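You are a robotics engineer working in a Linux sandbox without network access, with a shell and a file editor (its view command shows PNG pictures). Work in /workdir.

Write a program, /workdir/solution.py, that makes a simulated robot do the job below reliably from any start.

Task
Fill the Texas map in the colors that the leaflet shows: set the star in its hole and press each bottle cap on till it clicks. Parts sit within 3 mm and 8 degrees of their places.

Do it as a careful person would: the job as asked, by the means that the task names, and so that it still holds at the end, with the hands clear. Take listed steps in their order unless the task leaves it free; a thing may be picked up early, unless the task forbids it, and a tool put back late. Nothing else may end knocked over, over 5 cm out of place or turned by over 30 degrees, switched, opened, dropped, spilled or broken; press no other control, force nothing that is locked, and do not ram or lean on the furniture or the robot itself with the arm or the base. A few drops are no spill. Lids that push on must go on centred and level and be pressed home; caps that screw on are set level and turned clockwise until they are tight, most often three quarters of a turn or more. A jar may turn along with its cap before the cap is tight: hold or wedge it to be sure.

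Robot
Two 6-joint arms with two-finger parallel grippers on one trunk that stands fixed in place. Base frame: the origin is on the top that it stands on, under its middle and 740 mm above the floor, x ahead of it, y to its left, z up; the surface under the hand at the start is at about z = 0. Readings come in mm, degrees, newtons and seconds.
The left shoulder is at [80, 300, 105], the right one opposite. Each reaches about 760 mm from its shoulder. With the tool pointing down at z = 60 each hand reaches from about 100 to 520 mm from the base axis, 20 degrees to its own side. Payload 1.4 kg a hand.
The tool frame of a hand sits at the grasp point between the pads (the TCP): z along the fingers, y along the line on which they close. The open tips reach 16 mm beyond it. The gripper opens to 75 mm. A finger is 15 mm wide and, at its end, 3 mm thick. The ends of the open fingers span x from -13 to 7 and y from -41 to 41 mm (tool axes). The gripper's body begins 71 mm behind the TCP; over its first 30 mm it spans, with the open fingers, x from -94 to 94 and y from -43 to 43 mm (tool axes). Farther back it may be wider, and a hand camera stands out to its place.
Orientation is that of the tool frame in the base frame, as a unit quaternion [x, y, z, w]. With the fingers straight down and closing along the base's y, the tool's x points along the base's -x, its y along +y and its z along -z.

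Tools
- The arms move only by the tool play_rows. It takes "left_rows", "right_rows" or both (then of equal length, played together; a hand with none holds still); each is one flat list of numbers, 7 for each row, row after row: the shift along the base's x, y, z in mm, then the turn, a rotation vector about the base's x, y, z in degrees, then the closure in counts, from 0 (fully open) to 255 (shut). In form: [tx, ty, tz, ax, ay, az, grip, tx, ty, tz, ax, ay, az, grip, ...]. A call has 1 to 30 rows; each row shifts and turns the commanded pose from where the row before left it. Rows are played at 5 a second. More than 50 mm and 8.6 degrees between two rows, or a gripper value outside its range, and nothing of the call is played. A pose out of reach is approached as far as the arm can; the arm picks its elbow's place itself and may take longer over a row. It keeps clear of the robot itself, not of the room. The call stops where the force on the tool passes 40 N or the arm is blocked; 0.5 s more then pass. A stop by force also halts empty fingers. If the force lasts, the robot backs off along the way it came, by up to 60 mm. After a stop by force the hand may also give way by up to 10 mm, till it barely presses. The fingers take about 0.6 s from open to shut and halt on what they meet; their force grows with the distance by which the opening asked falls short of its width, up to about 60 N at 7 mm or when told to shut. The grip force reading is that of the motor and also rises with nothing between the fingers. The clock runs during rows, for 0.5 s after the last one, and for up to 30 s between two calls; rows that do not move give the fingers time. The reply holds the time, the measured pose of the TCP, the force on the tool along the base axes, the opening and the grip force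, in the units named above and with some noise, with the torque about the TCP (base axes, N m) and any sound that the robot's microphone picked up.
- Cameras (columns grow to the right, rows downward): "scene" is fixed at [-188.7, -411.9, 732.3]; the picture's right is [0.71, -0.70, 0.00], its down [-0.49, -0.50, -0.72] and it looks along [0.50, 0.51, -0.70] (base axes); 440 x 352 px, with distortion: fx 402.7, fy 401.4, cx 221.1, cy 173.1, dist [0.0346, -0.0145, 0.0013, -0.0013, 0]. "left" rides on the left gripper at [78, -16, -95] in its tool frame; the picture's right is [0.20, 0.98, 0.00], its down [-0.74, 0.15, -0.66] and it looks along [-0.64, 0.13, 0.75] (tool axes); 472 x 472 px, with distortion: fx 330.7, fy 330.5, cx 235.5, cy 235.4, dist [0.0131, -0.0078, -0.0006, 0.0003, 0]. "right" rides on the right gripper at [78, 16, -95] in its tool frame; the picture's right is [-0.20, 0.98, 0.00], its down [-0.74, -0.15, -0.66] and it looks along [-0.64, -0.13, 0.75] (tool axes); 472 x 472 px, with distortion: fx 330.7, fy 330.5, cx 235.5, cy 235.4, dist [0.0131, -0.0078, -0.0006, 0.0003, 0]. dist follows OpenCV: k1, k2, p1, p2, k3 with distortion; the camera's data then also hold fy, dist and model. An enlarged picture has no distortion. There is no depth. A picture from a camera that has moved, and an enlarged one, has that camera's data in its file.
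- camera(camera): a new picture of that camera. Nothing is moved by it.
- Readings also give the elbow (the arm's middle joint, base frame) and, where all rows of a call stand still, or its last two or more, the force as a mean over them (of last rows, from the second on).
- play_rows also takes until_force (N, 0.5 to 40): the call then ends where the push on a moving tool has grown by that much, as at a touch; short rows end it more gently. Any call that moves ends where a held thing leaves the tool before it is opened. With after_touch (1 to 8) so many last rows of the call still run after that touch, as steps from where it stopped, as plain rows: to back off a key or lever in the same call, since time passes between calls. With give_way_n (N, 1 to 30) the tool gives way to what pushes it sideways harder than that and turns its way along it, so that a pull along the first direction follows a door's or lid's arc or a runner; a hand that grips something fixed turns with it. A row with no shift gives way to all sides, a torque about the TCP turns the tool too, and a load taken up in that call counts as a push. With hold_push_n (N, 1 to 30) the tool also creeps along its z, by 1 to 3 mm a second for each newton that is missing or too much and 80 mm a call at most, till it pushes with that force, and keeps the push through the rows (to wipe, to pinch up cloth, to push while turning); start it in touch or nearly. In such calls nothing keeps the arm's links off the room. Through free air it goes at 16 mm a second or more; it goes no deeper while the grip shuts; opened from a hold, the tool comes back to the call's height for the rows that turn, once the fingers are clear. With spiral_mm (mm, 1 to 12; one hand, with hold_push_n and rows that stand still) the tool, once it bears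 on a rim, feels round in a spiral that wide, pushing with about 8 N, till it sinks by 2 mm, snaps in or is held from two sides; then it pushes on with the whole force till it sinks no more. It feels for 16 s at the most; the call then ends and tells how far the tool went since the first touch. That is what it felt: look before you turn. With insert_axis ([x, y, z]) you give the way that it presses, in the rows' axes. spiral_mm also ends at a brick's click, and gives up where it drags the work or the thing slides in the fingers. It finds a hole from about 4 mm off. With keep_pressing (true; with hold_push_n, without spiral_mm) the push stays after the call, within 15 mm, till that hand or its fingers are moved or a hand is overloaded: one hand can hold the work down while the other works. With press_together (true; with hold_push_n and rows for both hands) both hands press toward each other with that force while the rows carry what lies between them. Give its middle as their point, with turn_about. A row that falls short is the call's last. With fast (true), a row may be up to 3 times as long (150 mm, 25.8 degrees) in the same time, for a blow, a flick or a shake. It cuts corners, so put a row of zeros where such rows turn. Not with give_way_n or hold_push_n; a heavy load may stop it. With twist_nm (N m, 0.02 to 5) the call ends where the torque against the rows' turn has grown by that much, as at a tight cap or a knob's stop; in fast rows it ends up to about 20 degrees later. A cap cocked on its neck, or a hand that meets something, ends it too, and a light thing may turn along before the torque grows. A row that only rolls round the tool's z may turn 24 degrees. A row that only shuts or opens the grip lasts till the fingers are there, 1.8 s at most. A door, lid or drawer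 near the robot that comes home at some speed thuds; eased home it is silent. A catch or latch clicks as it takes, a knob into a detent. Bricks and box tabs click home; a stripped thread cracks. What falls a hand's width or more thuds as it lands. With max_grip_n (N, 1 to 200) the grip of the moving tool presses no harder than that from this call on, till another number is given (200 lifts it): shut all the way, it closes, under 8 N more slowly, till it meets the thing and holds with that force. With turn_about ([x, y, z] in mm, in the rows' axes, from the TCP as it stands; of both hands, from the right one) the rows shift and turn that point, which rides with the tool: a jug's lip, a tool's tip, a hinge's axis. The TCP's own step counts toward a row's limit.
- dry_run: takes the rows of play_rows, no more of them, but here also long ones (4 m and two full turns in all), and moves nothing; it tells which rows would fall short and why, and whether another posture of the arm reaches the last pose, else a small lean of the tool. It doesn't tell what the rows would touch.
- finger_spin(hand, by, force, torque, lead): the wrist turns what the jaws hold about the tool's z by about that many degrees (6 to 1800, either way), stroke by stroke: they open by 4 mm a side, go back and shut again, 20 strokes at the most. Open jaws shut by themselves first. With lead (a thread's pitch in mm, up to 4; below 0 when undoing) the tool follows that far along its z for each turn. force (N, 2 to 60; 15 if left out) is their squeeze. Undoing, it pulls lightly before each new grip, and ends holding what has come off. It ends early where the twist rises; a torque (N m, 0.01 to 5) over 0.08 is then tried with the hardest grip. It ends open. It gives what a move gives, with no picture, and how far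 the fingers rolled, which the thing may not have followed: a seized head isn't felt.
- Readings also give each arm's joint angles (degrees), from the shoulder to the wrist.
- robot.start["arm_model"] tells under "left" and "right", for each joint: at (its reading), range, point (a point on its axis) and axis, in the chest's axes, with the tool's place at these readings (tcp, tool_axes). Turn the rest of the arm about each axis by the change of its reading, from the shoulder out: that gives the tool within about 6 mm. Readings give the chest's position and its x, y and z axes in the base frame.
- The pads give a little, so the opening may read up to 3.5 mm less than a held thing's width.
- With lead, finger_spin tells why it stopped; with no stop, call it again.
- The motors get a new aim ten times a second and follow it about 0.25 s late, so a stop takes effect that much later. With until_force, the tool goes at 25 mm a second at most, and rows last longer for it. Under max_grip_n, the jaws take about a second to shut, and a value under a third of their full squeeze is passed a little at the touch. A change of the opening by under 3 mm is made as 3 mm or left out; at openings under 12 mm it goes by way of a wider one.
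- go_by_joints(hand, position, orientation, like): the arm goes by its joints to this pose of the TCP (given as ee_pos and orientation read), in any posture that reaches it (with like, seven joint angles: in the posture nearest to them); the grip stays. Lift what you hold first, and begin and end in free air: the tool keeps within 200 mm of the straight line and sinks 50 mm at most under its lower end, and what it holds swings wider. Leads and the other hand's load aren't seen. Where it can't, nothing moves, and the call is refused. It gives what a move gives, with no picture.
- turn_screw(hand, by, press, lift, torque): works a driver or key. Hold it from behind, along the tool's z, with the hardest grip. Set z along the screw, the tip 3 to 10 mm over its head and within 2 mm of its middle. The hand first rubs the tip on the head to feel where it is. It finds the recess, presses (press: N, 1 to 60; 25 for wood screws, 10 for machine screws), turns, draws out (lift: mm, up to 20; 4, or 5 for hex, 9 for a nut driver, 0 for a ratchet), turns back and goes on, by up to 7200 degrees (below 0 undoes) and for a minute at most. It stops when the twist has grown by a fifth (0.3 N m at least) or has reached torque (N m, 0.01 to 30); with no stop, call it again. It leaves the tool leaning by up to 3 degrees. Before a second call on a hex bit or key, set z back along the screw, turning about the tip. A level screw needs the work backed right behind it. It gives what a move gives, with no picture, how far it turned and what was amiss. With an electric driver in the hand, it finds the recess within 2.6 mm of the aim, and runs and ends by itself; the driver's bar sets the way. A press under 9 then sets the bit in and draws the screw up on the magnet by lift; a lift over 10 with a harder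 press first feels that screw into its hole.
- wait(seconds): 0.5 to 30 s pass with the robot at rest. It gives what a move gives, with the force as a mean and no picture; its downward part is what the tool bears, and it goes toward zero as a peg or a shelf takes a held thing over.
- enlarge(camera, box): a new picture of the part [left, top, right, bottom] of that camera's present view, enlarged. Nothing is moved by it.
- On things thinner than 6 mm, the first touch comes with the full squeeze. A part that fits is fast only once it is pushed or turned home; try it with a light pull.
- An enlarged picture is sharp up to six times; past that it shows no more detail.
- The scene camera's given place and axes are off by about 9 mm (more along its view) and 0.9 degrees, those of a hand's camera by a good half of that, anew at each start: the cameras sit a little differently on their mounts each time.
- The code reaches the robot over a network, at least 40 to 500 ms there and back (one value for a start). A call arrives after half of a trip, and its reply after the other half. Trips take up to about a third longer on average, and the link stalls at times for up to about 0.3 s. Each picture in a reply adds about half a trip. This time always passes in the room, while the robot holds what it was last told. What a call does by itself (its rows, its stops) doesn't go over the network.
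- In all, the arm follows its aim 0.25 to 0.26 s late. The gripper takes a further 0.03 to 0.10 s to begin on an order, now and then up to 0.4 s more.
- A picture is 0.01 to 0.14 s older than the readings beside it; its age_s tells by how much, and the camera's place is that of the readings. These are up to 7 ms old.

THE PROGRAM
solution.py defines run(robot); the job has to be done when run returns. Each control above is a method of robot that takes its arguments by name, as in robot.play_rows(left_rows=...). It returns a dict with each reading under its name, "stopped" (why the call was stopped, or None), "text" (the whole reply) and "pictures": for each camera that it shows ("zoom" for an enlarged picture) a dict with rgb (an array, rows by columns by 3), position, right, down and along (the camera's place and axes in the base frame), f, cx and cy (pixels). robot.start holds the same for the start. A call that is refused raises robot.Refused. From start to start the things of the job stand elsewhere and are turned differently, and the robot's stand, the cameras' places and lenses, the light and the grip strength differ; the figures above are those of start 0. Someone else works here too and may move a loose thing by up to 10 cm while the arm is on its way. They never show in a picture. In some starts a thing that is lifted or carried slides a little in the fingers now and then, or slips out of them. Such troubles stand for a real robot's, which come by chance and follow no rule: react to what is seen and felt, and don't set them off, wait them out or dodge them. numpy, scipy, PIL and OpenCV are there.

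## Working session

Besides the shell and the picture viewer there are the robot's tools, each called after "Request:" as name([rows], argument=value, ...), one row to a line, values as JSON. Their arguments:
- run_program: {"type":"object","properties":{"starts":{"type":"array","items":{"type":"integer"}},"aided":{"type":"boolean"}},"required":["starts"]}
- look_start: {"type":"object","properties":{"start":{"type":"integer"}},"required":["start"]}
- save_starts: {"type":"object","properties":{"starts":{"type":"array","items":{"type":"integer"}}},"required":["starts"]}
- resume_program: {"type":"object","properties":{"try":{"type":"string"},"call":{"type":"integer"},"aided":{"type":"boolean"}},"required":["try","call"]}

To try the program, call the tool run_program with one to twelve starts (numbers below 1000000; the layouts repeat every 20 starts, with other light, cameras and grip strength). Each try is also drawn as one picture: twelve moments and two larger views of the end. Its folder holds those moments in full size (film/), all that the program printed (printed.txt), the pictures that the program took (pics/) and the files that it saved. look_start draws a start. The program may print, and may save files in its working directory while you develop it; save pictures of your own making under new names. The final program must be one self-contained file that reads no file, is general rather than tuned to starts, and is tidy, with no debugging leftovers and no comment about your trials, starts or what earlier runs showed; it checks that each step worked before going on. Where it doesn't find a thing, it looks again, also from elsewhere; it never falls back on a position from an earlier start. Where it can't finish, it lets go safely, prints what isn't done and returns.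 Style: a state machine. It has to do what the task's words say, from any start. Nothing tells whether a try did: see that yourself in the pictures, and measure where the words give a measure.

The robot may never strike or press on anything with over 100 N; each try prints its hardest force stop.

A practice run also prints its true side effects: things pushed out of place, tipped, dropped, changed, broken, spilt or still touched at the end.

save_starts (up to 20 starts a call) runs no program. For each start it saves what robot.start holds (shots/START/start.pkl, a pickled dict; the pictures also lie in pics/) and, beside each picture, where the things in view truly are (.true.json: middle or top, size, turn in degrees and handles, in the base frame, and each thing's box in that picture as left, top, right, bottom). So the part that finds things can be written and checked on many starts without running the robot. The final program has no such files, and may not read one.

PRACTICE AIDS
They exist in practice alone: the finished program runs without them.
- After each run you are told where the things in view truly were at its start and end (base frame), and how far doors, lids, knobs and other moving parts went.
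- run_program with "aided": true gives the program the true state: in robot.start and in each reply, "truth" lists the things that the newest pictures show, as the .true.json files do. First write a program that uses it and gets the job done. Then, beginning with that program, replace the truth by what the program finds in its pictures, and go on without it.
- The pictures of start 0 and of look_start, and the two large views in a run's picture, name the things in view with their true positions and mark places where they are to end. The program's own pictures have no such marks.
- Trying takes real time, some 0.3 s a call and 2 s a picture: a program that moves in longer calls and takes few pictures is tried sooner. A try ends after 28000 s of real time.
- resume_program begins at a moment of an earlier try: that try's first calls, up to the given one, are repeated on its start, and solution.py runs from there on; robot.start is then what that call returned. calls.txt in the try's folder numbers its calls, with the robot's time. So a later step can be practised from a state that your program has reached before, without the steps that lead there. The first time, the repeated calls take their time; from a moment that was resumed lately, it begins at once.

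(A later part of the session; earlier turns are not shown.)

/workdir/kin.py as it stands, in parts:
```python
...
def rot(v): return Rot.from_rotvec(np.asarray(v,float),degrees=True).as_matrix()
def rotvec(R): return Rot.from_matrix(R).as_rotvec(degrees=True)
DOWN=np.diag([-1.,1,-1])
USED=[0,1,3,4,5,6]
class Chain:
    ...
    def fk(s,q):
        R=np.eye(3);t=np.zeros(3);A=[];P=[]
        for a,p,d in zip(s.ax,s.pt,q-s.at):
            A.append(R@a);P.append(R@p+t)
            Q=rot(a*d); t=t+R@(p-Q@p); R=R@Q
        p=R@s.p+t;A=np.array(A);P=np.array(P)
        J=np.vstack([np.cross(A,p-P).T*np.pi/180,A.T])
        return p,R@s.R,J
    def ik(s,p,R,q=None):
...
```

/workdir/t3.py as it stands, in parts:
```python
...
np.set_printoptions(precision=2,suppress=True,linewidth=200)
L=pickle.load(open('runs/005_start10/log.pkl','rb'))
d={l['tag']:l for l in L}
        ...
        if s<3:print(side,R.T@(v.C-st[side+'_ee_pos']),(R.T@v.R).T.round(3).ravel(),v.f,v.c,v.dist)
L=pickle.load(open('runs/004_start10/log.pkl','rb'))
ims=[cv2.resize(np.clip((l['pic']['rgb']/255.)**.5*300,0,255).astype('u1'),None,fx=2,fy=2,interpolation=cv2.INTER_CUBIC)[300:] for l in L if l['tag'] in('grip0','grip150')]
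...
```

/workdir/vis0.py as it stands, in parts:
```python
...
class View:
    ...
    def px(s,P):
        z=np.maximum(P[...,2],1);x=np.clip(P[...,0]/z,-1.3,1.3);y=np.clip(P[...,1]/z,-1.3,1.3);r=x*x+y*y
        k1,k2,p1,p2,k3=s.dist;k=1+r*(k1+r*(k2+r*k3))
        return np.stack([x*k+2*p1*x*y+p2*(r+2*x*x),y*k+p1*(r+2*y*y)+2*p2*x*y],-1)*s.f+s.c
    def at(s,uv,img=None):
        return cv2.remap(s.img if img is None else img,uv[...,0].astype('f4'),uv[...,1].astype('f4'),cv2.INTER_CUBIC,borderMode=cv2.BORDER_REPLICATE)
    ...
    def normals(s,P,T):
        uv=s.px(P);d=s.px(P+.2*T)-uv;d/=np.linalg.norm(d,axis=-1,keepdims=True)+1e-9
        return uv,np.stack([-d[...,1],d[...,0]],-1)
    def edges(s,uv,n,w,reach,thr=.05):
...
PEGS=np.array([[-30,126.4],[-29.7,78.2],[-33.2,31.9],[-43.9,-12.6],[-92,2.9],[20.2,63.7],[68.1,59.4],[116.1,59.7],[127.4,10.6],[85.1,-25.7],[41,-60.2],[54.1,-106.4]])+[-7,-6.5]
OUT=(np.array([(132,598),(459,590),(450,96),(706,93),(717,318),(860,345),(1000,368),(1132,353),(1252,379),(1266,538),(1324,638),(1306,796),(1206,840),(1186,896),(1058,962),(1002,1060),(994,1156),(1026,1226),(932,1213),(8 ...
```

View /workdir/v/a.png

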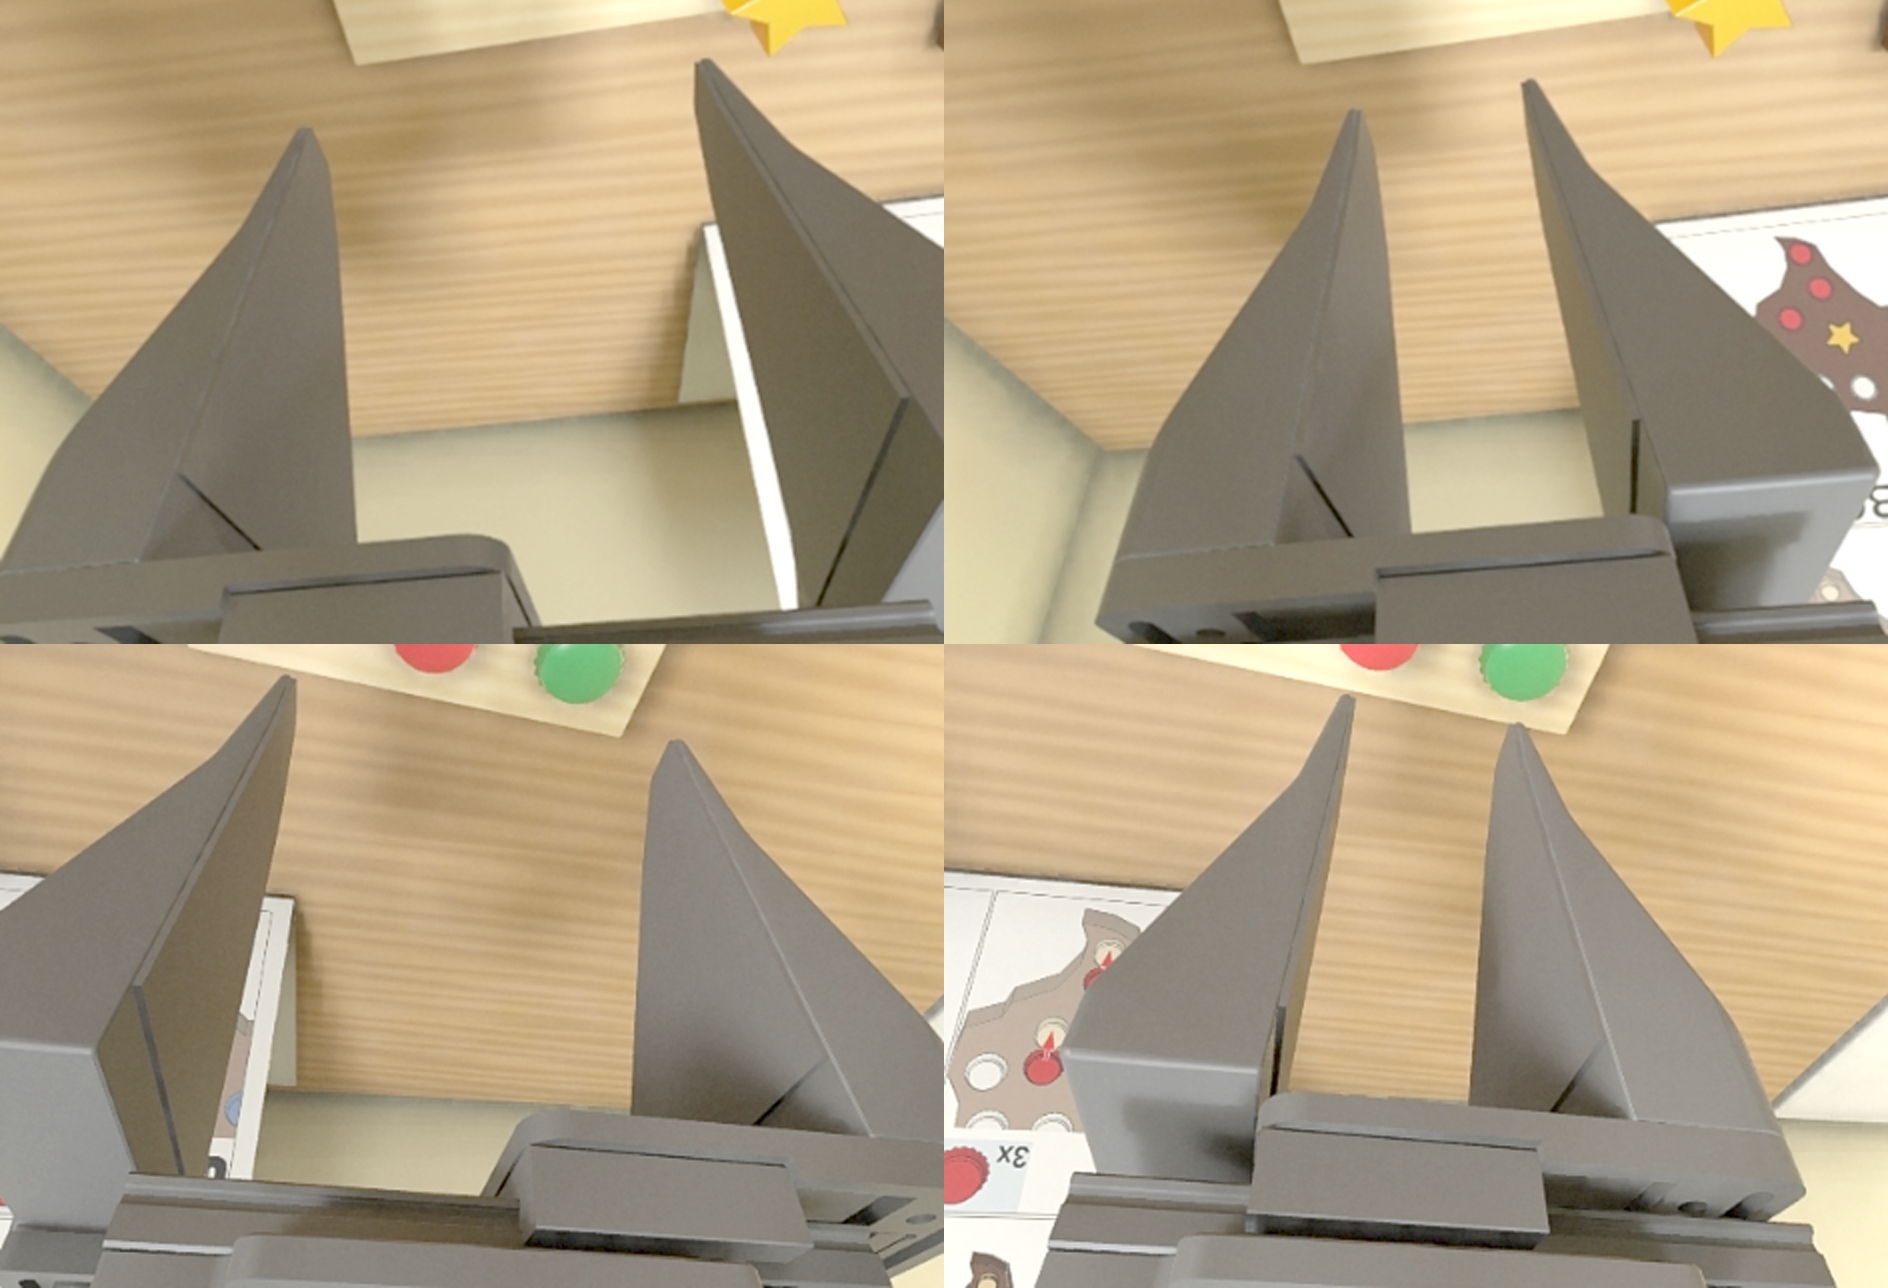

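```bash
cd /workdir; cat > t4.py <<'EOF'
import pickle,numpy as np,cv2
from vis0 import *
from scipy.optimize import least_squares
from scipy.spatial.transform import Rotation as Rot
np.set_printoptions(precision=2,suppress=True,linewidth=200)
L=pickle.load(open('runs/004_start10/log.pkl','rb'));L5=pickle.load(open('runs/005_start10/log.pkl','rb'))
L=[l for l in L if l['tag'] in('grip0','grip100','grip150')]+[l for l in L5 if l['tag'] in('tipL','tipR')]
def ray(l,uv):
    v=View(l['pic']);return l['R'].T@v.R@np.r_[(np.array(uv)-v.c)/v.f,1],l['R'].T@(v.C-l['p'])
O=np.array([-.4,7.2,11.5])
for a,b in (((120,266),(182,254)),((28.5,375),(109,364))):
    r1,C=ray(L[0],a);r2,_=ray(L[2],b);s=np.linalg.lstsq(np.c_[-r1,r2],[0,22,0],rcond=None)[0];print(C+s[0]*r1-O+[0,37.5,0])
r1,C=ray(L[0],(178,420));print(C+r1*(O[1]-37.5-C[1])/r1[1]-O)
for l in L: l['v']=View(l['pic'])
def model(V,w,eye):
    A,B,Cc,D,E,F=V;X=[];T=[]
    for sg in(-1,1):
        segs=[(E,D,12,.15,.9),(D,Cc,10,.1,.9),(Cc,A,2,.2,.8)]
        if w/2-sg*eye>4: segs+=[(A,B,6,.15,.85),(B,F,14,.04,.8)]
        for a,b,n,s0,s1 in segs:
            s=np.linspace(s0,s1,n)[:,None];X.append((a+s*(b-a)+[0,w/2,0])*[1,sg,1]);T.append(np.tile((b-a)/np.linalg.norm(b-a)*[1,sg,1]*sg,(n,1)))
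    return np.vstack(X),np.vstack(T)
V0=np.array([[5.3,0,0],[-5.3,0,0],[5.3,2.2,0],[12,5,-20],[26,18,-55],[-25,0,-62.]])
import sys
x=np.r_[V0.ravel(),0,-2,15,0,0,0,O,0,0,0]
def camof(l,x):
    c=x[18:24] if l['side']=='left' else x[24:30];v=l['v']
    R=v.R.T@l['R'];t=v.R.T@(l['p']-v.C)
    return R@rot(c[3:]),t+R@c[:3]
l=[l for l in L if l['side']=='left'][0]
r1,C=ray(l,(146,167.5));r2,_=ray(l,(335,199));s=np.linalg.lstsq(np.c_[-r1,r2],[0,75,0],rcond=None)[0];x[18:21]=C+s[0]*r1+[-5.3,37.5,0];print(x[18:21])
for reach in (10,8,6,4,3,2,2):
    obs=[]
    for l in L:
        R,t=camof(l,x);v=l['v'];eye=(-R.T@t)[1];X,T=model(x[:18].reshape(6,3),l['w'],eye)
        uv,n=v.normals(X@R.T+t,T@R.T);z=v.f[0]/330;off,ok=v.edges(uv,-n,np.tile([-.6,-.4,0],(len(X),1)),int(reach*z**.5),.03)
        obs.append((l,eye,uv-off[:,None]*n,n,ok,z))
    def f(y):
        r=[]
        for l,eye,tg,n,ok,z in obs:
            R,t=camof(l,y);X,_=model(y[:18].reshape(6,3),l['w'],eye);r.append((((l['v'].px(X@R.T+t)-tg)*n).sum(1)/z**.5)[ok])
        V=y[:18].reshape(6,3)
        r+=[(y[:18]-V0.ravel())*.01,30*np.r_[V[0,1:],V[1,1:],V[0,0]+V[1,0],V[2,2],V[5,1],V[2,0]-V[0,0]],y[21:24]*2,y[27:30]*2]
        return np.concatenate(r)
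    s=least_squares(f,x,loss='soft_l1',f_scale=reach/6);x=s.x;print(reach,len(s.fun),np.median(abs(s.fun)))
print(x[:18].reshape(6,3),x[18:].reshape(2,6))
ims=[]
for l,eye,tg,n,ok,z in obs:
    R,t=camof(l,x);X,_=model(x[:18].reshape(6,3),l['w'],eye);im=l['v'].rgb.copy()
    for u,k in zip(l['v'].px(X@R.T+t),ok): cv2.circle(im,tuple(np.round(u).astype(int)),1,(0,255,0) if k else (255,0,0),-1)
    ims.append(im)
cv2.imwrite('v/a.png',np.vstack([np.hstack(ims[:4]),np.hstack(ims[4:])])[...,::-1])
EOF
python3 t4.py
```

```text
[  6.77  -6.73 -28.87]
[  8.69 -20.22 -65.99]
[-46.84 -37.5  -58.59]
[ 4.79 -0.07 15.39]
10 133 1.4191675145213458
8 220 1.0594327802039607
6 159 0.4076949051069542
4 228 0.39010405436195084
3 148 0.24406608625949516
2 128 0.15255345804772508
2 141 0.2854003924082052
[[ 33.05  -0.    -0.  ]
 [-33.05   0.    -0.  ]
 [ 33.05  -2.78   0.  ]
 [ 45.53 -11.48 -21.01]
 [ 42.38  14.54 -38.64]
 [-18.28   0.   -15.66]] [[-11.67  -2.76  -0.6   -0.08   0.16   1.17]
 [-23.1    9.83   5.3   -0.05  -0.19   0.58]]
```

View /workdir/v/a.png

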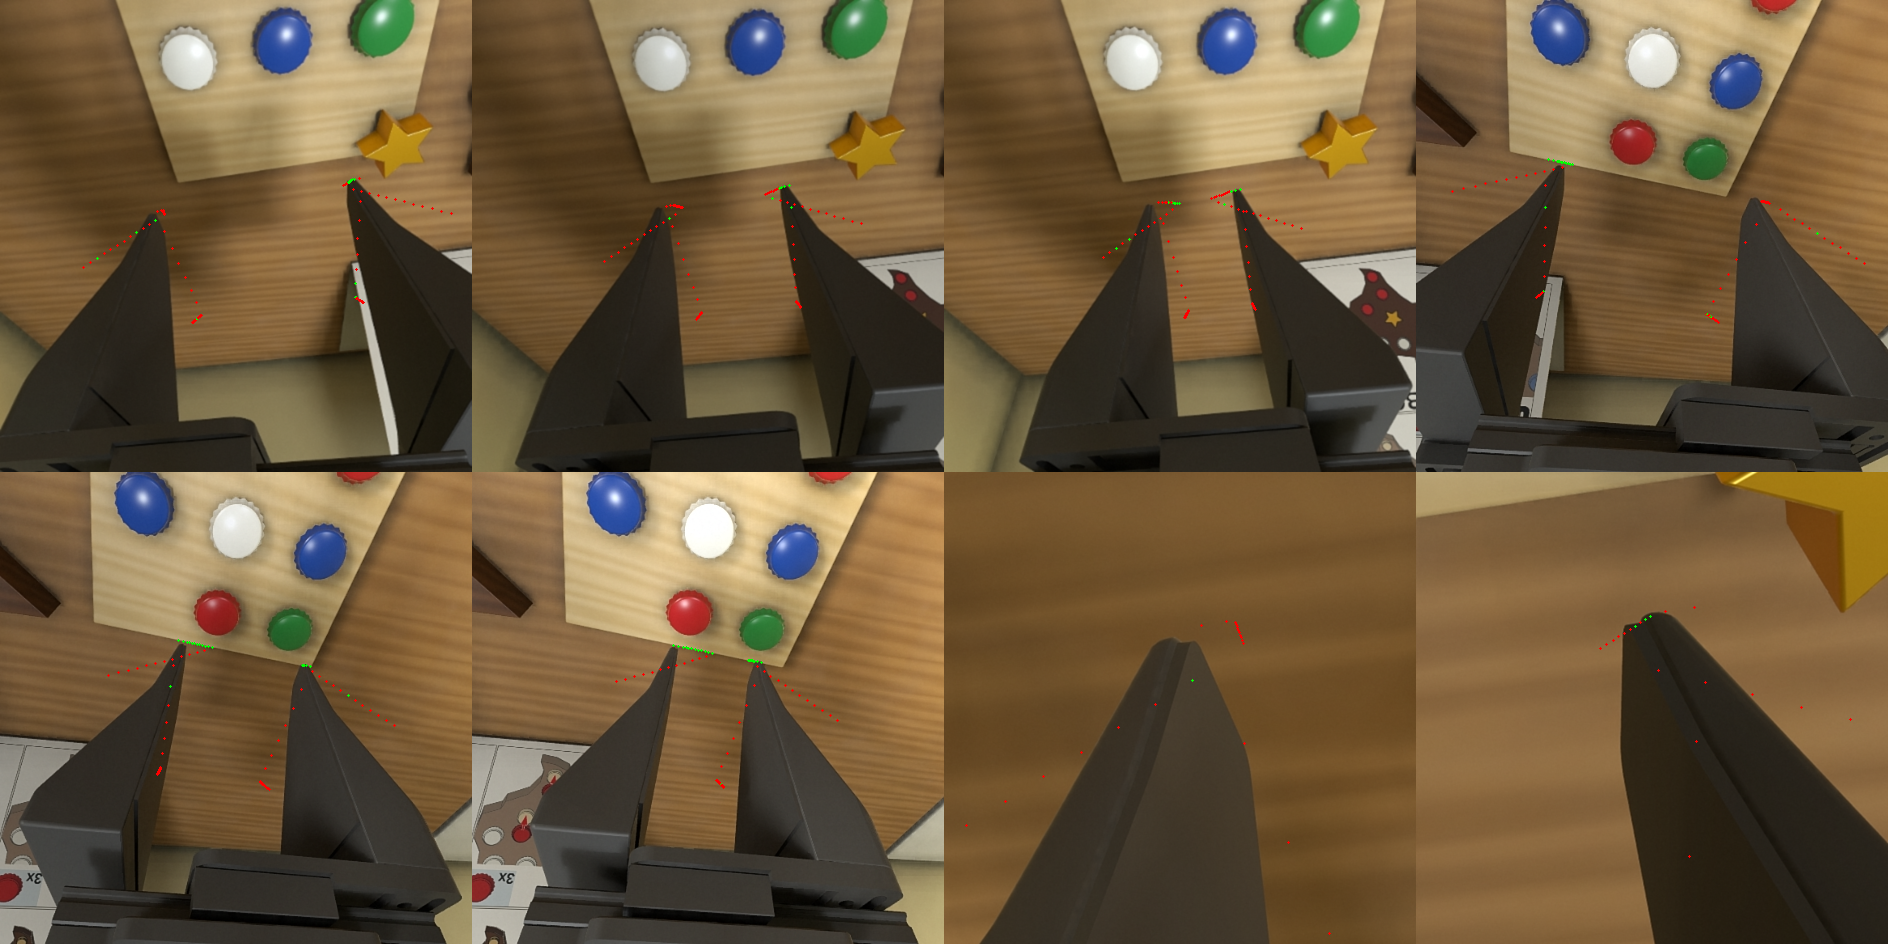

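```bash
cd /workdir; sed -i 's/\[12,5,-20\],\[26,18,-55\],\[-25,0,-62.\]/[6.8,6.7,-28.9],[8.7,20.2,-66],[-46.8,0,-58.6]/; s/v.edges(uv,-n,/v.edges(uv,n,/; s/uv-off\[:,None\]\*n/uv+off[:,None]*n/; s/(10,8,6,4,3,2,2)/(4,3,2,2)/; s/V0.ravel())\*.01/V0.ravel())*.3/' t4.py; python3 t4.py
```

```text
[  6.77  -6.73 -28.87]
[  8.69 -20.22 -65.99]
[-46.84 -37.5  -58.59]
[ 4.79 -0.07 15.39]
4 543 0.2695728074296147
3 577 0.2578303371407603
2 575 0.24685422133938775
2 575 0.2424268744910082
[[  6.17   0.    -0.  ]
 [ -6.17   0.    -0.  ]
 [  6.17   2.86   0.  ]
 [  6.12   7.78 -26.9 ]
 [  6.13  24.04 -65.51]
 [-46.07   0.73 -52.65]] [[ 3.74  0.51 17.63  0.38  0.21 -0.34]
 [-0.87  7.1  11.77  0.19 -0.24  0.16]]
```

```bash
cd /workdir; cat >> t4.py <<'EOF'
np.set_printoptions(precision=1,suppress=True,linewidth=250)
for l,eye,tg,n,ok,z in obs[:1]+obs[3:4]+obs[6:]:
    R,t=camof(l,x);X,_=model(x[:18].reshape(6,3),l['w'],eye);r=((l['v'].px(X@R.T+t)-tg)*n).sum(1)/z;r[~ok]=np.nan
    print(l['side'],l['tag']);print(r[:44]);print(r[44:])
EOF
python3 t4.py | tail -14
```

```text
 [-46.07   0.73 -52.65]] [[ 3.74  0.51 17.63  0.38  0.21 -0.34]
 [-0.87  7.1  11.77  0.19 -0.24  0.16]]
right grip0
[ 0.5  0.1  0.2  0.1  0.1  0.3 -0.1  0.3  0.3  0.   0.  -0.1 -0.1 -0.  -0.1 -0.3 -0.1 -0.2 -0.3 -0.3 -0.2 -0.3 -0.3  0.5  0.3  0.1  0.3  0.4  0.2  0.5  1.1  0.7  0.3 -0.1 -0.2 -0.2 -0.3 -0.3 -0.3 -0.1 -0.1 -0.  -0.1 -0.1]
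[ nan  nan  nan  nan  0.3  0.3  0.1 -0.2  0.1  0.3  0.1  0.3  0.6  0.2  0.3  0.4  0.4  0.6  0.5  0.4  0.6  0.5  0.1  1.  -0.2 -0.3 -0.2 -0.2 -0.3 -0.2  0.3 -0.3 -0.4 -0.8 -1.  -0.9 -0.6 -0.5 -0.3 -0.3  0.2  0.3  0.5  0.7]
left grip0
[-0.3 -0.1 -0.3 -0.1 -0.1 -0.   0.   0.  -0.1 -0.  -0.   0.2 -0.  -0.2  0.1  0.   0.1  0.1  0.3  0.3 -0.   0.1 -0.   1.   0.4  0.3  0.3  0.2  0.2  0.2  0.2  0.2 -0.3 -0.3 -0.4 -0.6 -0.2 -0.1 -0.1  0.5  0.8  0.8  1.2  1.3]
[-0.2 -0.1 -0.4 -0.1 -0.3 -0.2 -0.1 -0.2 -0.2 -0.2 -0.2 -0.3 -0.3 -0.1  0.1 -0.2 -0.1 -0.2 -0.2 -0.1 -0.2 -0.3 -0.6  0.2 -0.3 -0.3 -0.4 -0.2 -0.1  0.1  0.5  0.3 -0.  -0.5 -1.  -1.  -1.  -0.9 -0.8 -0.9 -0.9 -0.9 -1.1 -1. ]
right tipL
[ nan  nan  nan  nan  nan  nan  nan  nan  nan  nan  nan  nan  0.5  0.5  0.4  0.4  0.3  0.3  0.3  0.3  0.2  0.1 -0.2  nan -0.2 -0.2 -0.2 -0.2 -0.1  0.   0.5  0.1 -0.2  nan  nan  nan  nan  nan  nan  nan  nan  nan  nan  nan]
[nan nan nan nan nan nan nan nan nan nan nan nan nan nan nan nan nan nan nan nan nan nan nan nan nan nan nan nan nan nan nan nan nan nan nan nan nan nan nan nan nan nan nan nan]
right tipR
[nan nan nan nan nan nan nan nan nan nan nan nan nan nan nan nan nan nan nan nan nan nan nan nan nan nan nan nan nan nan nan nan nan nan nan nan nan nan nan nan nan nan nan nan]
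[ nan  nan  nan  nan  nan  nan  nan  nan  nan  nan  nan  nan -0.1 -0.1 -0.1 -0.1 -0.1 -0.  -0.1 -0.  -0.   0.   0.1  nan  0.2  0.2  0.2  0.1  0.1  0.2  0.4  0.1 -0.2  nan  nan  nan  nan  nan  nan  nan  nan  nan  nan  nan]
```

```bash
cd /workdir; python3 - <<'EOF'
s=open('t4.py').read()
s=s.replace("A,B,Cc,D,E,F=V","A,B,Cc,D,E,F,G=V").replace("(B,F,14,.04,.8)","(B,F,6,.15,.9),(F,G,8,.1,.9)")
s=s.replace("[-46.8,0,-58.6]","[-13,0,-10],[-27,0,-30]").replace("x[18:24]","x[21:27]").replace("x[24:30]","x[27:33]").replace("[:18]","[:21]").replace("reshape(6,3)","reshape(7,3)").replace("x[18:21]","x[21:24]").replace("y[21:24]*2,y[27:30]*2","y[24:27]*2,y[30:33]*2,30*np.r_[V[5,2]+10,V[6,2]+30]").replace("x[18:]","x[21:]").replace("(Cc,A,2,.2,.8)","(Cc,A,2,.3,.6)").replace("/z**.5)[ok]","/z**.25)[ok]")
open('t4.py','w').write(s)
EOF
python3 t4.py | tail -24 | sed 's/ nan//g'
```

```text
4 554 0.22784998250189392
3 589 0.2094441748705726
2 586 0.193816010187829
2 586 0.19750724867315383
[[  5.49   0.01  -0.  ]
 [ -5.49   0.    -0.  ]
 [  5.49   2.8    0.  ]
 [  5.2    7.88 -26.77]
 [  5.27  24.16 -65.53]
 [-14.51  -0.   -10.  ]
 [-31.13   0.69 -30.  ]] [[ 4.5   0.51 17.67  0.39  0.24 -0.41]
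 [-0.14  7.12 11.82  0.14 -0.24  0.15]]
right grip0
[ 0.4  0.   0.2  0.2 -0.1  0.2 -0.   0.3  0.3 -0.2 -0.1 -0.3 -0.1 -0.1 -0.1 -0.4 -0.2 -0.3 -0.3 -0.2 -0.2 -0.3 -0.2  0.5  0.5  0.4  0.4  0.3  0.4  0.4  0.5  0.6  0.7  0.6  0.4  0.5  0.3  0.2  0.2  0.1  0.3  0.1  0.2  0.2]
[     0.1  0.1  0.1 -1.5  0.1  0.2  0.   0.3  0.4  0.1  0.2  0.2  0.4  0.5  0.5  0.4  0.6  0.5  0.1  0.2 -0.3 -0.3 -0.3 -0.3 -0.3 -0.4 -0.3 -0.1 -0.3 -0.4 -0.2 -0.3 -0.6 -0.7 -0.6 -0.6 -0.3 -0.3 -0.1 -0.1]
left grip0
[-0.6 -0.3 -0.3 -0.2 -0.3 -0.3 -0.1 -0.2 -0.1 -0.2 -0.   0.  -0.  -0.2 -0.   0.1  0.1 -0.   0.1  0.3 -0.   0.  -0.   0.9  0.5  0.3  0.4  0.3  0.2  0.3  0.1  0.1 -0.   0.2  0.2  0.1 -0.1 -0.  -0.3  0.1  0.   0.1  0.1  0.4]
[-0.1 -0.  -0.3 -0.2 -0.2 -0.2 -0.1 -0.1 -0.2 -0.2 -0.2 -0.2 -0.3  0.  -0.  -0.1  0.  -0.3 -0.3 -0.1 -0.1 -0.1 -0.4  0.1 -0.3 -0.2 -0.2 -0.1 -0.1 -0.1 -0.1 -0.3 -0.1 -0.  -0.1  0.1 -0.2 -0.7 -0.5 -0.7 -0.5 -0.5 -0.4 -0.5]
right tipL
[             0.3  0.4  0.3  0.3  0.3  0.3  0.2  0.2  0.1  0.1 -0.1  -0.1 -0.1 -0.1 -0.1 -0.  -0.  -0.  -0.  -0.  -0.  -0.  -0.         ]
[nan]
right tipR
[nan]
[            -0.2 -0.2 -0.1 -0.1 -0.1 -0.1 -0.1 -0.  -0.   0.   0.1   0.1  0.1  0.1  0.1  0.1  0.  -0.   0.  -0.   0.   0.   0.         ]
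```

```bash
cd /workdir; cat > t5.py <<'EOF'
import pickle,numpy as np,cv2
from vis0 import *
from scipy.optimize import least_squares
from scipy.sparse import lil_matrix
np.set_printoptions(precision=2,suppress=True,linewidth=200)
D=pickle.load(open('t2.pkl','rb'))
L5=pickle.load(open('runs/005_start10/log.pkl','rb'))
views=[(View(l['pic']),i,l) for i,(l,R,t) in enumerate(D)]
i=20
for l in L5:
    if l['tag']=='map': i+=1
    if l['tag'] in('peg','hole'): views.append((View(l['pic']),i,l))
O={'left':np.array([4.5,.5,17.7]),'right':np.array([-.1,7.1,11.8])}
def fmask(v,l):
    m=np.zeros(v.rgb.shape[:2],'u1')
    if l['cam']=='scene': return m
    V=np.array([[5.5,0,0],[-5.5,0,0],[5.5,2.8,0],[5.2,7.9,-26.8],[5.3,24,-65.5],[-14.5,0,-10],[-46,0,-52],[5.3,28,-80],[-50,0,-80]])
    for sg in(-1,1):
        P=(((V+[0,l['w']/2,0])*[1,sg,1]+O[l['side']])@l['R'].T+l['p']-v.C)@v.R
        cv2.fillConvexPoly(m,cv2.convexHull(v.px(P).astype('i4')),1)
    if v.f[0]<340:m[400:]=1
    return cv2.dilate(m,np.ones((9,9)))
masks=[fmask(v,l) for v,i,l in views]
th=np.linspace(0,2*np.pi,28,endpoint=False);cs=np.stack([np.cos(th),np.sin(th),0*th],1);tn=np.stack([-np.sin(th),np.cos(th),0*th],1)
def poly(V,z,n):
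    s=((np.arange(n)+.5)/n*.8+.1)[None,:,None];W=np.roll(V,-1,0);X=(V[:,None]+s*(W-V)[:,None]).reshape(-1,2);T=np.repeat((W-V)/np.linalg.norm(W-V,axis=1)[:,None],n,0)
    return np.c_[X,np.full(len(X),z)],np.c_[T,0*T[:,0]]
def star(ro,ri,a=0):
    k=np.arange(10);r=np.where(k%2,ri,ro);t=np.radians(90+a+36*k);return np.c_[r*np.cos(t),r*np.sin(t)]
def unpack(g): return g[:24].reshape(12,2),g[24:78].reshape(27,2),g[78:]
def model(g):
    P,Ou,(r,zt,zb,hx,hy,ro,ri,ha,zf)=unpack(g)
    X1=(np.c_[P,np.full(12,33.5)][:,None]+r*cs).reshape(-1,3);T1=np.tile(tn,(12,1))
    X2,T2=poly(Ou,zt,5);X3,T3=poly(Ou,zb,5);X4,T4=poly(star(ro,ri,ha)+[hx,hy],zt,4);X5,T5=poly(star(ro,ri,ha)+[hx,hy],zf,4)
    Xs=[X1,X2,X3,X4,X5];return np.vstack(Xs),np.vstack([T1,T2,T3,T4,T5]),np.concatenate([np.full(len(a),k) for k,a in enumerate(Xs)])
print('ccw',np.cross(OUT,np.roll(OUT,-1,0)).sum())
g=np.r_[PEGS.ravel(),OUT.ravel(),12.6,27,0,22.8,-8,24,11,0,19]
poses=[(R,t) for l,R,t in D];NG=len(g)
for reach in (5,4,3,2,2):
    X,T,K=model(g);obs=[]
    for (v,i,l),m in zip(views,masks):
        R,t=poses[i];eye=-R.T@t;out=np.cross(T,[0,0,1]);facing=((eye-X)*out).sum(1)/np.linalg.norm(eye-X,axis=1)
        uv,n=v.normals(X@R.T+t,T@R.T)
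        sg=np.select([K==0,(K==1)&(facing<0),(K==1)&(facing>.15),(K==2)&(facing>.15),(K==3)&(facing>.05),(K==3)&(facing<-.2),(K==4)&(facing<-.2)],[1,-1,1,-1,1,-1,1],0)
        off,ok=v.edges(uv,n,sg[:,None]*np.array([.3,.6,.1]),int(reach*(v.f[0]/330 if l['cam']!='scene' else 1)**.7),.03)
        ok&=(sg!=0)&(v.at(uv[None],m)[0]==0)
        if l['cam']!='scene': ok&=(K>0)|((eye-X)[:,2]/np.linalg.norm(eye-X,axis=1)>.6)
        obs.append((v,i,uv+off[:,None]*n,n,ok,(v.f[0]/330)**.5 if l['cam']!='scene' else .5))
    def f(y,parts=False):
        X,_,_=model(y[:NG]);r=[]
        for v,i,tg,n,ok,z in obs:
            R,t=poses[i];d=y[NG+6*i:NG+6*i+6];r.append(((v.px(X[ok]@(R@rot(d[:3])).T+t+d[3:])-tg[ok])*n[ok]).sum(1)/z)
        if parts: return r
        Ou=unpack(y[:NG])[1]
        r.append(50*np.r_[Ou[:,0].max()-149.5,Ou[:,0].min()+149.5,Ou[:,1].max()+Ou[:,1].min(),y[85]])
        return np.concatenate(r+[(y[:NG]-g)*.05])
    s=least_squares(f,np.r_[g,np.zeros(6*len(poses))],loss='cauchy',f_scale=reach/6,max_nfev=12,x_scale='jac')
    rr=f(s.x,True)
    g=s.x[:NG];poses=[(R@rot(d[:3]),t+d[3:]) for (R,t),d in zip(poses,s.x[NG:].reshape(-1,6))]
    ks=np.concatenate([K[o[4]] for o in obs]);rr=np.concatenate(rr)
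    print(reach,[( (ks==k).sum(),round(np.median(abs(rr[ks==k])),2),round(np.median(rr[ks==k]),2)) for k in range(5)],g[78:])
P,Ou,_=unpack(g);print(P.round(2).tolist());print(Ou.round(1).tolist());print(np.ptp(Ou,axis=0))
d=np.linalg.norm(P[:,None]-P,axis=2)+1e3*np.eye(12);print(d.min(1))
pickle.dump([(l,R,t) for (l,_,_),(R,t) in zip(D,poses)],open('t5.pkl','wb'))
EOF
time python3 t5.py 2>&1 | sed 's/np.float64//g; s/np.int64//g'
```

```text
/workdir/t5.py:36: DeprecationWarning: Arrays of 2-dimensional vectors are deprecated. Use arrays of 3-dimensional vectors instead. (deprecated in NumPy 2.0)
  print('ccw',np.cross(OUT,np.roll(OUT,-1,0)).sum())
ccw 79811.4375
5 [((4411), (0.14), (-0.03)), ((1488), (0.33), (0.04)), ((492), (0.47), (-0.05)), ((669), (0.33), (-0.06)), ((280), (0.28), (0.09))] [12.72 26.23  2.19 22.73 -5.41 23.98 11.7   0.   19.28]
4 [((4407), (0.12), (-0.02)), ((1532), (0.2), (0.03)), ((532), (0.18), (-0.01)), ((742), (0.22), (-0.03)), ((371), (0.37), (-0.01))] [12.72 25.71  2.19 22.75 -4.88 23.86 11.94  0.03 18.25]
3 [((4414), (0.11), (-0.01)), ((1518), (0.19), (0.02)), ((522), (0.14), (-0.01)), ((734), (0.19), (-0.02)), ((359), (0.36), (0.04))] [12.74 25.62  2.03 23.   -4.85 23.9  11.99  0.12 18.07]
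2 [((4424), (0.11), (-0.01)), ((1489), (0.18), (0.01)), ((516), (0.13), (-0.02)), ((710), (0.18), (-0.02)), ((346), (0.34), (0.05))] [12.68 25.64  2.18 22.78 -5.   23.78 11.93 -0.   18.13]
2 [((4422), (0.11), (-0.01)), ((1497), (0.17), (0.01)), ((514), (0.13), (-0.02)), ((705), (0.18), (-0.03)), ((346), (0.35), (0.06))] [12.66 25.65  2.25 23.12 -5.06 23.77 11.91  0.   18.16]
[[-35.66, 118.95], [-35.65, 71.14], [-39.32, 25.23], [-50.32, -18.87], [-98.08, -3.21], [13.94, 56.44], [61.7, 51.83], [109.4, 51.82], [120.38, 3.13], [78.16, -32.64], [34.09, -66.57], [46.93, -112.43]]
[[-110.0, -20.2], [-103.5, -42.5], [-66.9, -60.8], [-56.8, -38.9], [-30.1, -36.9], [-8.9, -57.3], [15.7, -91.9], [26.8, -122.4], [51.2, -134.6], [74.2, -138.0], [66.1, -119.7], [68.0, -96.6], [82.9, -71.8], [114.8, -55.4], [119.3, -41.7], [145.0, -30.6], [148.9, 8.5], [134.1, 34.6], [131.4, 72.7], [101.0, 79.2], [69.5, 75.5], [38.0, 80.9], [-1.9, 88.7], [-4.4, 144.4], [-68.4, 144.6], [-66.8, 21.4], [-149.5, 20.8]]
[298.38 282.52]
[47.81 46.05 45.46 45.46 50.26 47.98 47.71 47.71 49.92 55.34 47.62 47.62]
real	0m28.386s
user	0m36.847s
sys	0m0.368s
```

```bash
cd /workdir; cat > t6.py <<'EOF'
import pickle,numpy as np,cv2
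from vis0 import *
from kin import Chain,USED
from scipy.optimize import least_squares
np.set_printoptions(precision=2,suppress=True,linewidth=200)
D=pickle.load(open('t5.pkl','rb'))[1:]
st=pickle.load(open('shots/10/start.pkl','rb'))
ch={s:Chain(st['arm_model'][s],np.array([0,0,105.])) for s in('left','right')}
O={'left':np.array([4.5,.5,17.7]),'right':np.array([-.1,7.1,11.8])}
for l,R,t in D[::4]:
    p,Rr,_=ch[l['side']].fk(l['q'][USED]);print(p-l['p'],rotvec(Rr@l['R'].T))
def f(x,show=False):
    Rm=rot([0,0,-91+x[2]]);tm=np.array([371+x[0],18+x[1],0]);r=[]
    for l,R,t in D:
        y=x[5:23] if l['side']=='left' else x[23:41];v=View(l['pic']) if 'v' not in l else l['v'];l['v']=v
        Rp=R.T@v.R.T@l['R'];pp=R.T@(v.R.T@(l['p']+l['R']@O[l['side']]-v.C)-t)
        pp=(pp-[0,3.3,33.5])*(1+x[3]/100)+[0,0,33.5]
        Rp=Rm@Rp;pp=Rm@pp+tm
        q=l['q'][USED];c=ch[l['side']];p0,R0,J=c.fk(q);dq=y[:6].copy();dq[1:3]+=y[12:14]*(J[2,1:3]/-5)
        p1,R1,_=c.fk(q+dq)
        Re=R1@R0.T@l['R'];pe=l['p']+p1-p0+Re@(y[6:9]+[1.5,0,16]);Re=Re@rot(y[9:12])
        e=np.r_[pp-pe,rotvec(Rp@Re.T)];r.append(e*[1,1,1,3,3,3])
        if show:print(l['side'],q,e)
    for y in(x[5:23],x[23:41]): r.append(y*np.r_[[.1]*6,[.3]*3,[.6]*3,[FL]*2,[1]*4])
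    return np.concatenate(r+[x[:5]*[.3,.3,.5,.1,1]])
for FL in(100,.3):
    s=least_squares(f,np.zeros(41));print(s.cost,s.x[:5],s.x[5:23],s.x[23:],sep='\n')
f(s.x,True)
EOF
python3 t6.py
```

```text
[-0.14 -0.1  -0.06] [-0.03 -0.03  0.  ]
[ 0.17 -0.24  0.1 ] [-0.07  0.03 -0.01]
[-0.24  0.02  0.03] [-0.    0.    0.08]
[ 0.06 -0.01 -0.29] [0.03 0.03 0.02]
[-0.38  0.1  -0.32] [ 0.07  0.18 -0.04]
[0.17 0.21 0.34] [ 0.09 -0.06 -0.03]
20.66272883588799
[6.95 9.92 2.04 0.21 0.  ]
[-1.08  0.45 -0.24  0.87  2.4  -1.16 -1.47 -1.58 -0.74 -0.11 -0.25  0.36  0.    0.   -0.    0.   -0.   -0.  ]
[ 1.96 -0.08 -0.24 -3.43  0.28 -2.35 -1.35  1.27 -0.17 -0.54  0.07 -0.31  0.   -0.    0.    0.    0.    0.  ]
19.954390750330383
[6.61 9.12 1.94 0.24 0.  ]
[-0.97  0.6  -0.87  0.88  2.41 -1.12 -1.37 -1.7  -0.83 -0.09 -0.23  0.38 -0.07  0.73 -0.    0.    0.    0.  ]
[ 1.95 -0.99  0.64 -3.5   0.29 -2.3  -1.54  1.14  0.29 -0.54  0.09 -0.28  0.5  -0.72  0.    0.    0.    0.  ]
right [35.3 26.3 70.8 82.6 89.9  0.5] [ 0.03  0.64  0.61  0.12 -0.05 -0.01]
right [38.4 38.6 53.4 87.8 90.2 -3.2] [ 0.37 -0.32  0.35  0.05 -0.08 -0.18]
right [47.5 35.6 58.5 85.8 90.1  0.7] [-0.35  0.7  -0.73 -0.11 -0.03  0.03]
right [47.5 34.6 69.3 76.  90.   0.7] [-0.29  0.07 -0.32 -0.12 -0.04  0.05]
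right [44.6 33.1 71.5 75.1 90.3 27.7] [-0.77  0.49 -0.2   0.02  0.02  0.14]
right [41.7 28.3 78.8 73.1 90.4 64.6] [-0.44  0.13  0.21 -0.02  0.05  0.11]
right [51.5 38.1 54.4 87.2 90.3 55.1] [-0.53  0.59 -0.36 -0.06  0.05  0.07]
right [34.6 33.5 66.7 80.2 90.3 67.6] [ 0.8  -0.89  0.44  0.09 -0.08 -0.04]
right [ 55.6  27.2  71.4  81.4  90.  -40.8] [-0.45 -0.11 -0.82 -0.16 -0.05 -0.11]
right [39.6 13.2 90.5 76.3 90.2 -7.3] [0.05 0.63 0.42 0.03 0.07 0.06]
left [35.4 26.2 70.9 82.7 90.1  0.6] [-0.66 -1.01  0.65 -0.23 -0.06 -0.01]
left [38.2 38.3 53.7 87.5 89.8 -3.4] [ 0.63  0.31  0.85 -0.14 -0.04  0.17]
left [47.2 35.5 58.6 85.9 89.9  0.3] [-0.02 -0.22 -0.35  0.14 -0.   -0.05]
left [47.2 34.6 69.  76.4 89.9  0.4] [-0.08 -0.32 -0.68  0.13  0.01 -0.11]
left [44.4 33.4 70.9 75.9 90.2 27.7] [-0.05 -0.04 -0.09  0.02  0.02 -0.15]
left [41.5 28.2 79.1 73.1 90.2 64.6] [-0.52 -0.29  0.29  0.05  0.04 -0.12]
left [51.5 38.3 53.9 87.6 90.2 54.9] [ 0.16  0.2  -0.53  0.19 -0.05 -0.05]
left [34.5 32.8 67.4 79.7 90.3 67.7] [ 0.13  0.7   0.95 -0.11 -0.09  0.06]
left [ 55.7  27.3  71.3  81.6  90.  -40.8] [ 0.77  0.72 -0.93  0.25 -0.    0.17]
left [39.4 13.4 90.3 76.5 90.  -7.6] [-0.19 -0.45 -0.1  -0.11 -0.06  0.08]
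right [45.  33.3 71.1 75.3 90.1 21.6] [ 0.69 -0.8  -0.01 -0.07 -0.04 -0.14]
right [34.5 33.2 66.9 80.  90.1 67.2] [-0.27  0.06  0.23  0.1  -0.11  0.16]
right [41.1 51.9 40.  88.2 90.1 11.1] [ 0.41 -1.61  0.12  0.11 -0.12 -0.14]
```

```bash
cd /workdir; cat > t7.py <<'EOF'
import json,numpy as np,itertools,pickle
from kin import *
P=np.array([[-35.66, 118.95], [-35.65, 71.14], [-39.32, 25.23], [-50.32, -18.87], [-98.08, -3.21], [13.94, 56.44], [61.7, 51.83], [109.4, 51.82], [120.38, 3.13], [78.16, -32.64], [34.09, -66.57], [46.93, -112.43]])+[0,-3.3]
for s in range(20):
    th={t['name']:t for c in ['scene','left','right'] for t in json.load(open(f'shots/{s}/pics/000_{c}.true.json'))['things']}
    m=th['texas map board'];W=np.c_[P,0*P[:,0]]@rot([0,0,m['yaw']]).T+m['centre']
    dl=np.hypot(W[:,0]-60,W[:,1]-300);dr=np.hypot(W[:,0]-60,W[:,1]+300);o=[]
    for idx,nr in((range(5),2),(range(5,9),2),(range(9,12),1)):
        b=min((sorted([int(dr[i] if i in c else dl[i]) for i in idx],reverse=True) for c in itertools.combinations(idx,nr)));o.append(b)
    h=rot([0,0,m['yaw']])@[23,-8,0]+m['centre']
    print(s,m['yaw'],o,'minmax',int(np.minimum(dl,dr).max()),'hole',int(np.hypot(h[0]-60,h[1]+300)),'maxx',int(W[:,0].max()),th.get('cap map leaflet',{}).get('centre'),th.get('cap map leaflet',{}).get('size'))
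d=pickle.load(open('shots/0/start.pkl','rb'))
c=Chain(d['arm_model']['right'],np.array([0,0,105.]))
for tilt in(0,5,10,15,20,25,30):
  for z in(47,80):
    R=rot([0,-tilt,0])@DOWN;last=None
    for r in range(400,620,5):
        q,e=c.ik(np.array([60+r,-300,z]),R)
        if e<.5 and q[2]>20 and q[3]<86:last=r,q.round()
    print(tilt,z,R[:,2].round(2),last)
EOF
python3 t7.py
```

```text
0 -87.0 [[484, 469, 447, 446, 349], [499, 467, 404, 356], [405, 395, 348]] minmax 484 hole 405 maxx 472 None None
1 -90.0 [[496, 459, 431, 392, 370], [523, 490, 365, 316], [433, 424, 307]] minmax 496 hole 363 maxx 460 None None
2 -92.0 [[495, 471, 455, 452, 358], [501, 472, 396, 349], [401, 386, 347]] minmax 495 hole 405 maxx 478 None None
3 -90.0 [[417, 383, 383, 370, 287], [450, 413, 293, 248], [374, 373, 253]] minmax 417 hole 314 maxx 365 None None
4 -88.0 [[491, 471, 452, 449, 355], [503, 473, 405, 357], [409, 397, 350]] minmax 491 hole 407 maxx 478 None None
5 -89.0 [[483, 462, 444, 442, 347], [496, 465, 392, 344], [401, 390, 340]] minmax 483 hole 397 maxx 467 None None
6 91.0 [[417, 392, 373, 357, 316], [398, 355, 310, 282], [450, 446, 364]] minmax 446 hole 399 maxx 419 None None
7 -93.0 [[480, 462, 445, 439, 343], [485, 457, 380, 334], [386, 372, 335]] minmax 480 hole 395 maxx 461 None None
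8 -94.0 [[467, 429, 414, 399, 332], [483, 451, 329, 283], [392, 383, 286]] minmax 467 hole 346 maxx 422 None None
9 -90.0 [[472, 467, 448, 433, 336], [482, 452, 390, 343], [386, 374, 342]] minmax 472 hole 401 maxx 460 None None
10 -91.0 [[494, 488, 468, 453, 357], [497, 469, 413, 366], [396, 380, 364]] minmax 494 hole 422 maxx 487 None None
11 -92.0 [[458, 420, 414, 398, 323], [477, 444, 331, 285], [389, 382, 286]] minmax 458 hole 346 maxx 416 None None
12 -92.0 [[486, 485, 468, 443, 348], [487, 459, 406, 360], [385, 369, 360]] minmax 485 hole 419 maxx 478 None None
13 -169.0 [[412, 401, 376, 370, 353], [374, 344, 324, 311], [366, 285, 238]] minmax 412 hole 379 maxx 382 None None
14 -91.0 [[492, 453, 445, 425, 356], [505, 475, 374, 326], [411, 400, 321]] minmax 492 hole 379 maxx 462 None None
15 -95.0 [[487, 483, 468, 445, 350], [484, 459, 397, 352], [380, 362, 356]] minmax 487 hole 416 maxx 477 None None
16 -91.0 [[506, 472, 466, 451, 370], [514, 485, 403, 355], [415, 400, 350]] minmax 506 hole 407 maxx 488 None None
17 -84.0 [[519, 505, 371, 329, 233], [426, 383, 376, 346], [375, 337, 282]] minmax 411 hole 451 maxx 404 None None
18 -93.0 [[474, 435, 420, 404, 338], [489, 458, 340, 293], [398, 388, 294]] minmax 474 hole 353 maxx 432 None None
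19 174.0 [[454, 434, 409, 300, 268], [384, 334, 280, 259], [332, 317, 274]] minmax 397 hole 327 maxx 361 None None
0 47 [ 0.  0. -1.] (445, array([-0., 56., 40., 84., 90., -0.]))
0 80 [ 0.  0. -1.] (420, array([-0., 47., 48., 85., 90., -0.]))
5 47 [ 0.09  0.   -1.  ] (475, array([-0., 62., 28., 85., 90., -0.]))
5 80 [ 0.09  0.   -1.  ] (455, array([-0., 54., 35., 86., 90., -0.]))
10 47 [ 0.17  0.   -0.98] (495, array([-0., 61., 29., 80., 90., -0.]))
10 80 [ 0.17  0.   -0.98] (480, array([-0., 57., 30., 83., 90., -0.]))
15 47 [ 0.26  0.   -0.97] (520, array([-0., 65., 22., 78., 90., -0.]))
15 80 [ 0.26  0.   -0.97] (505, array([-0., 60., 24., 81., 90., -0.]))
20 47 [ 0.34  0.   -0.94] (540, array([-0., 63., 27., 70., 90., -0.]))
20 80 [ 0.34  0.   -0.94] (525, array([-0., 58., 29., 74., 90., -0.]))
25 47 [ 0.42  0.   -0.91] (565, array([-0., 66., 21., 68., 90., -0.]))
25 80 [ 0.42  0.   -0.91] (550, array([-0., 60., 25., 70., 90., -0.]))
30 47 [ 0.5   0.   -0.87] (585, array([-0., 64., 27., 59., 90., -0.]))
30 80 [ 0.5   0.   -0.87] (575, array([-0., 63., 20., 66., 90., -0.]))
```

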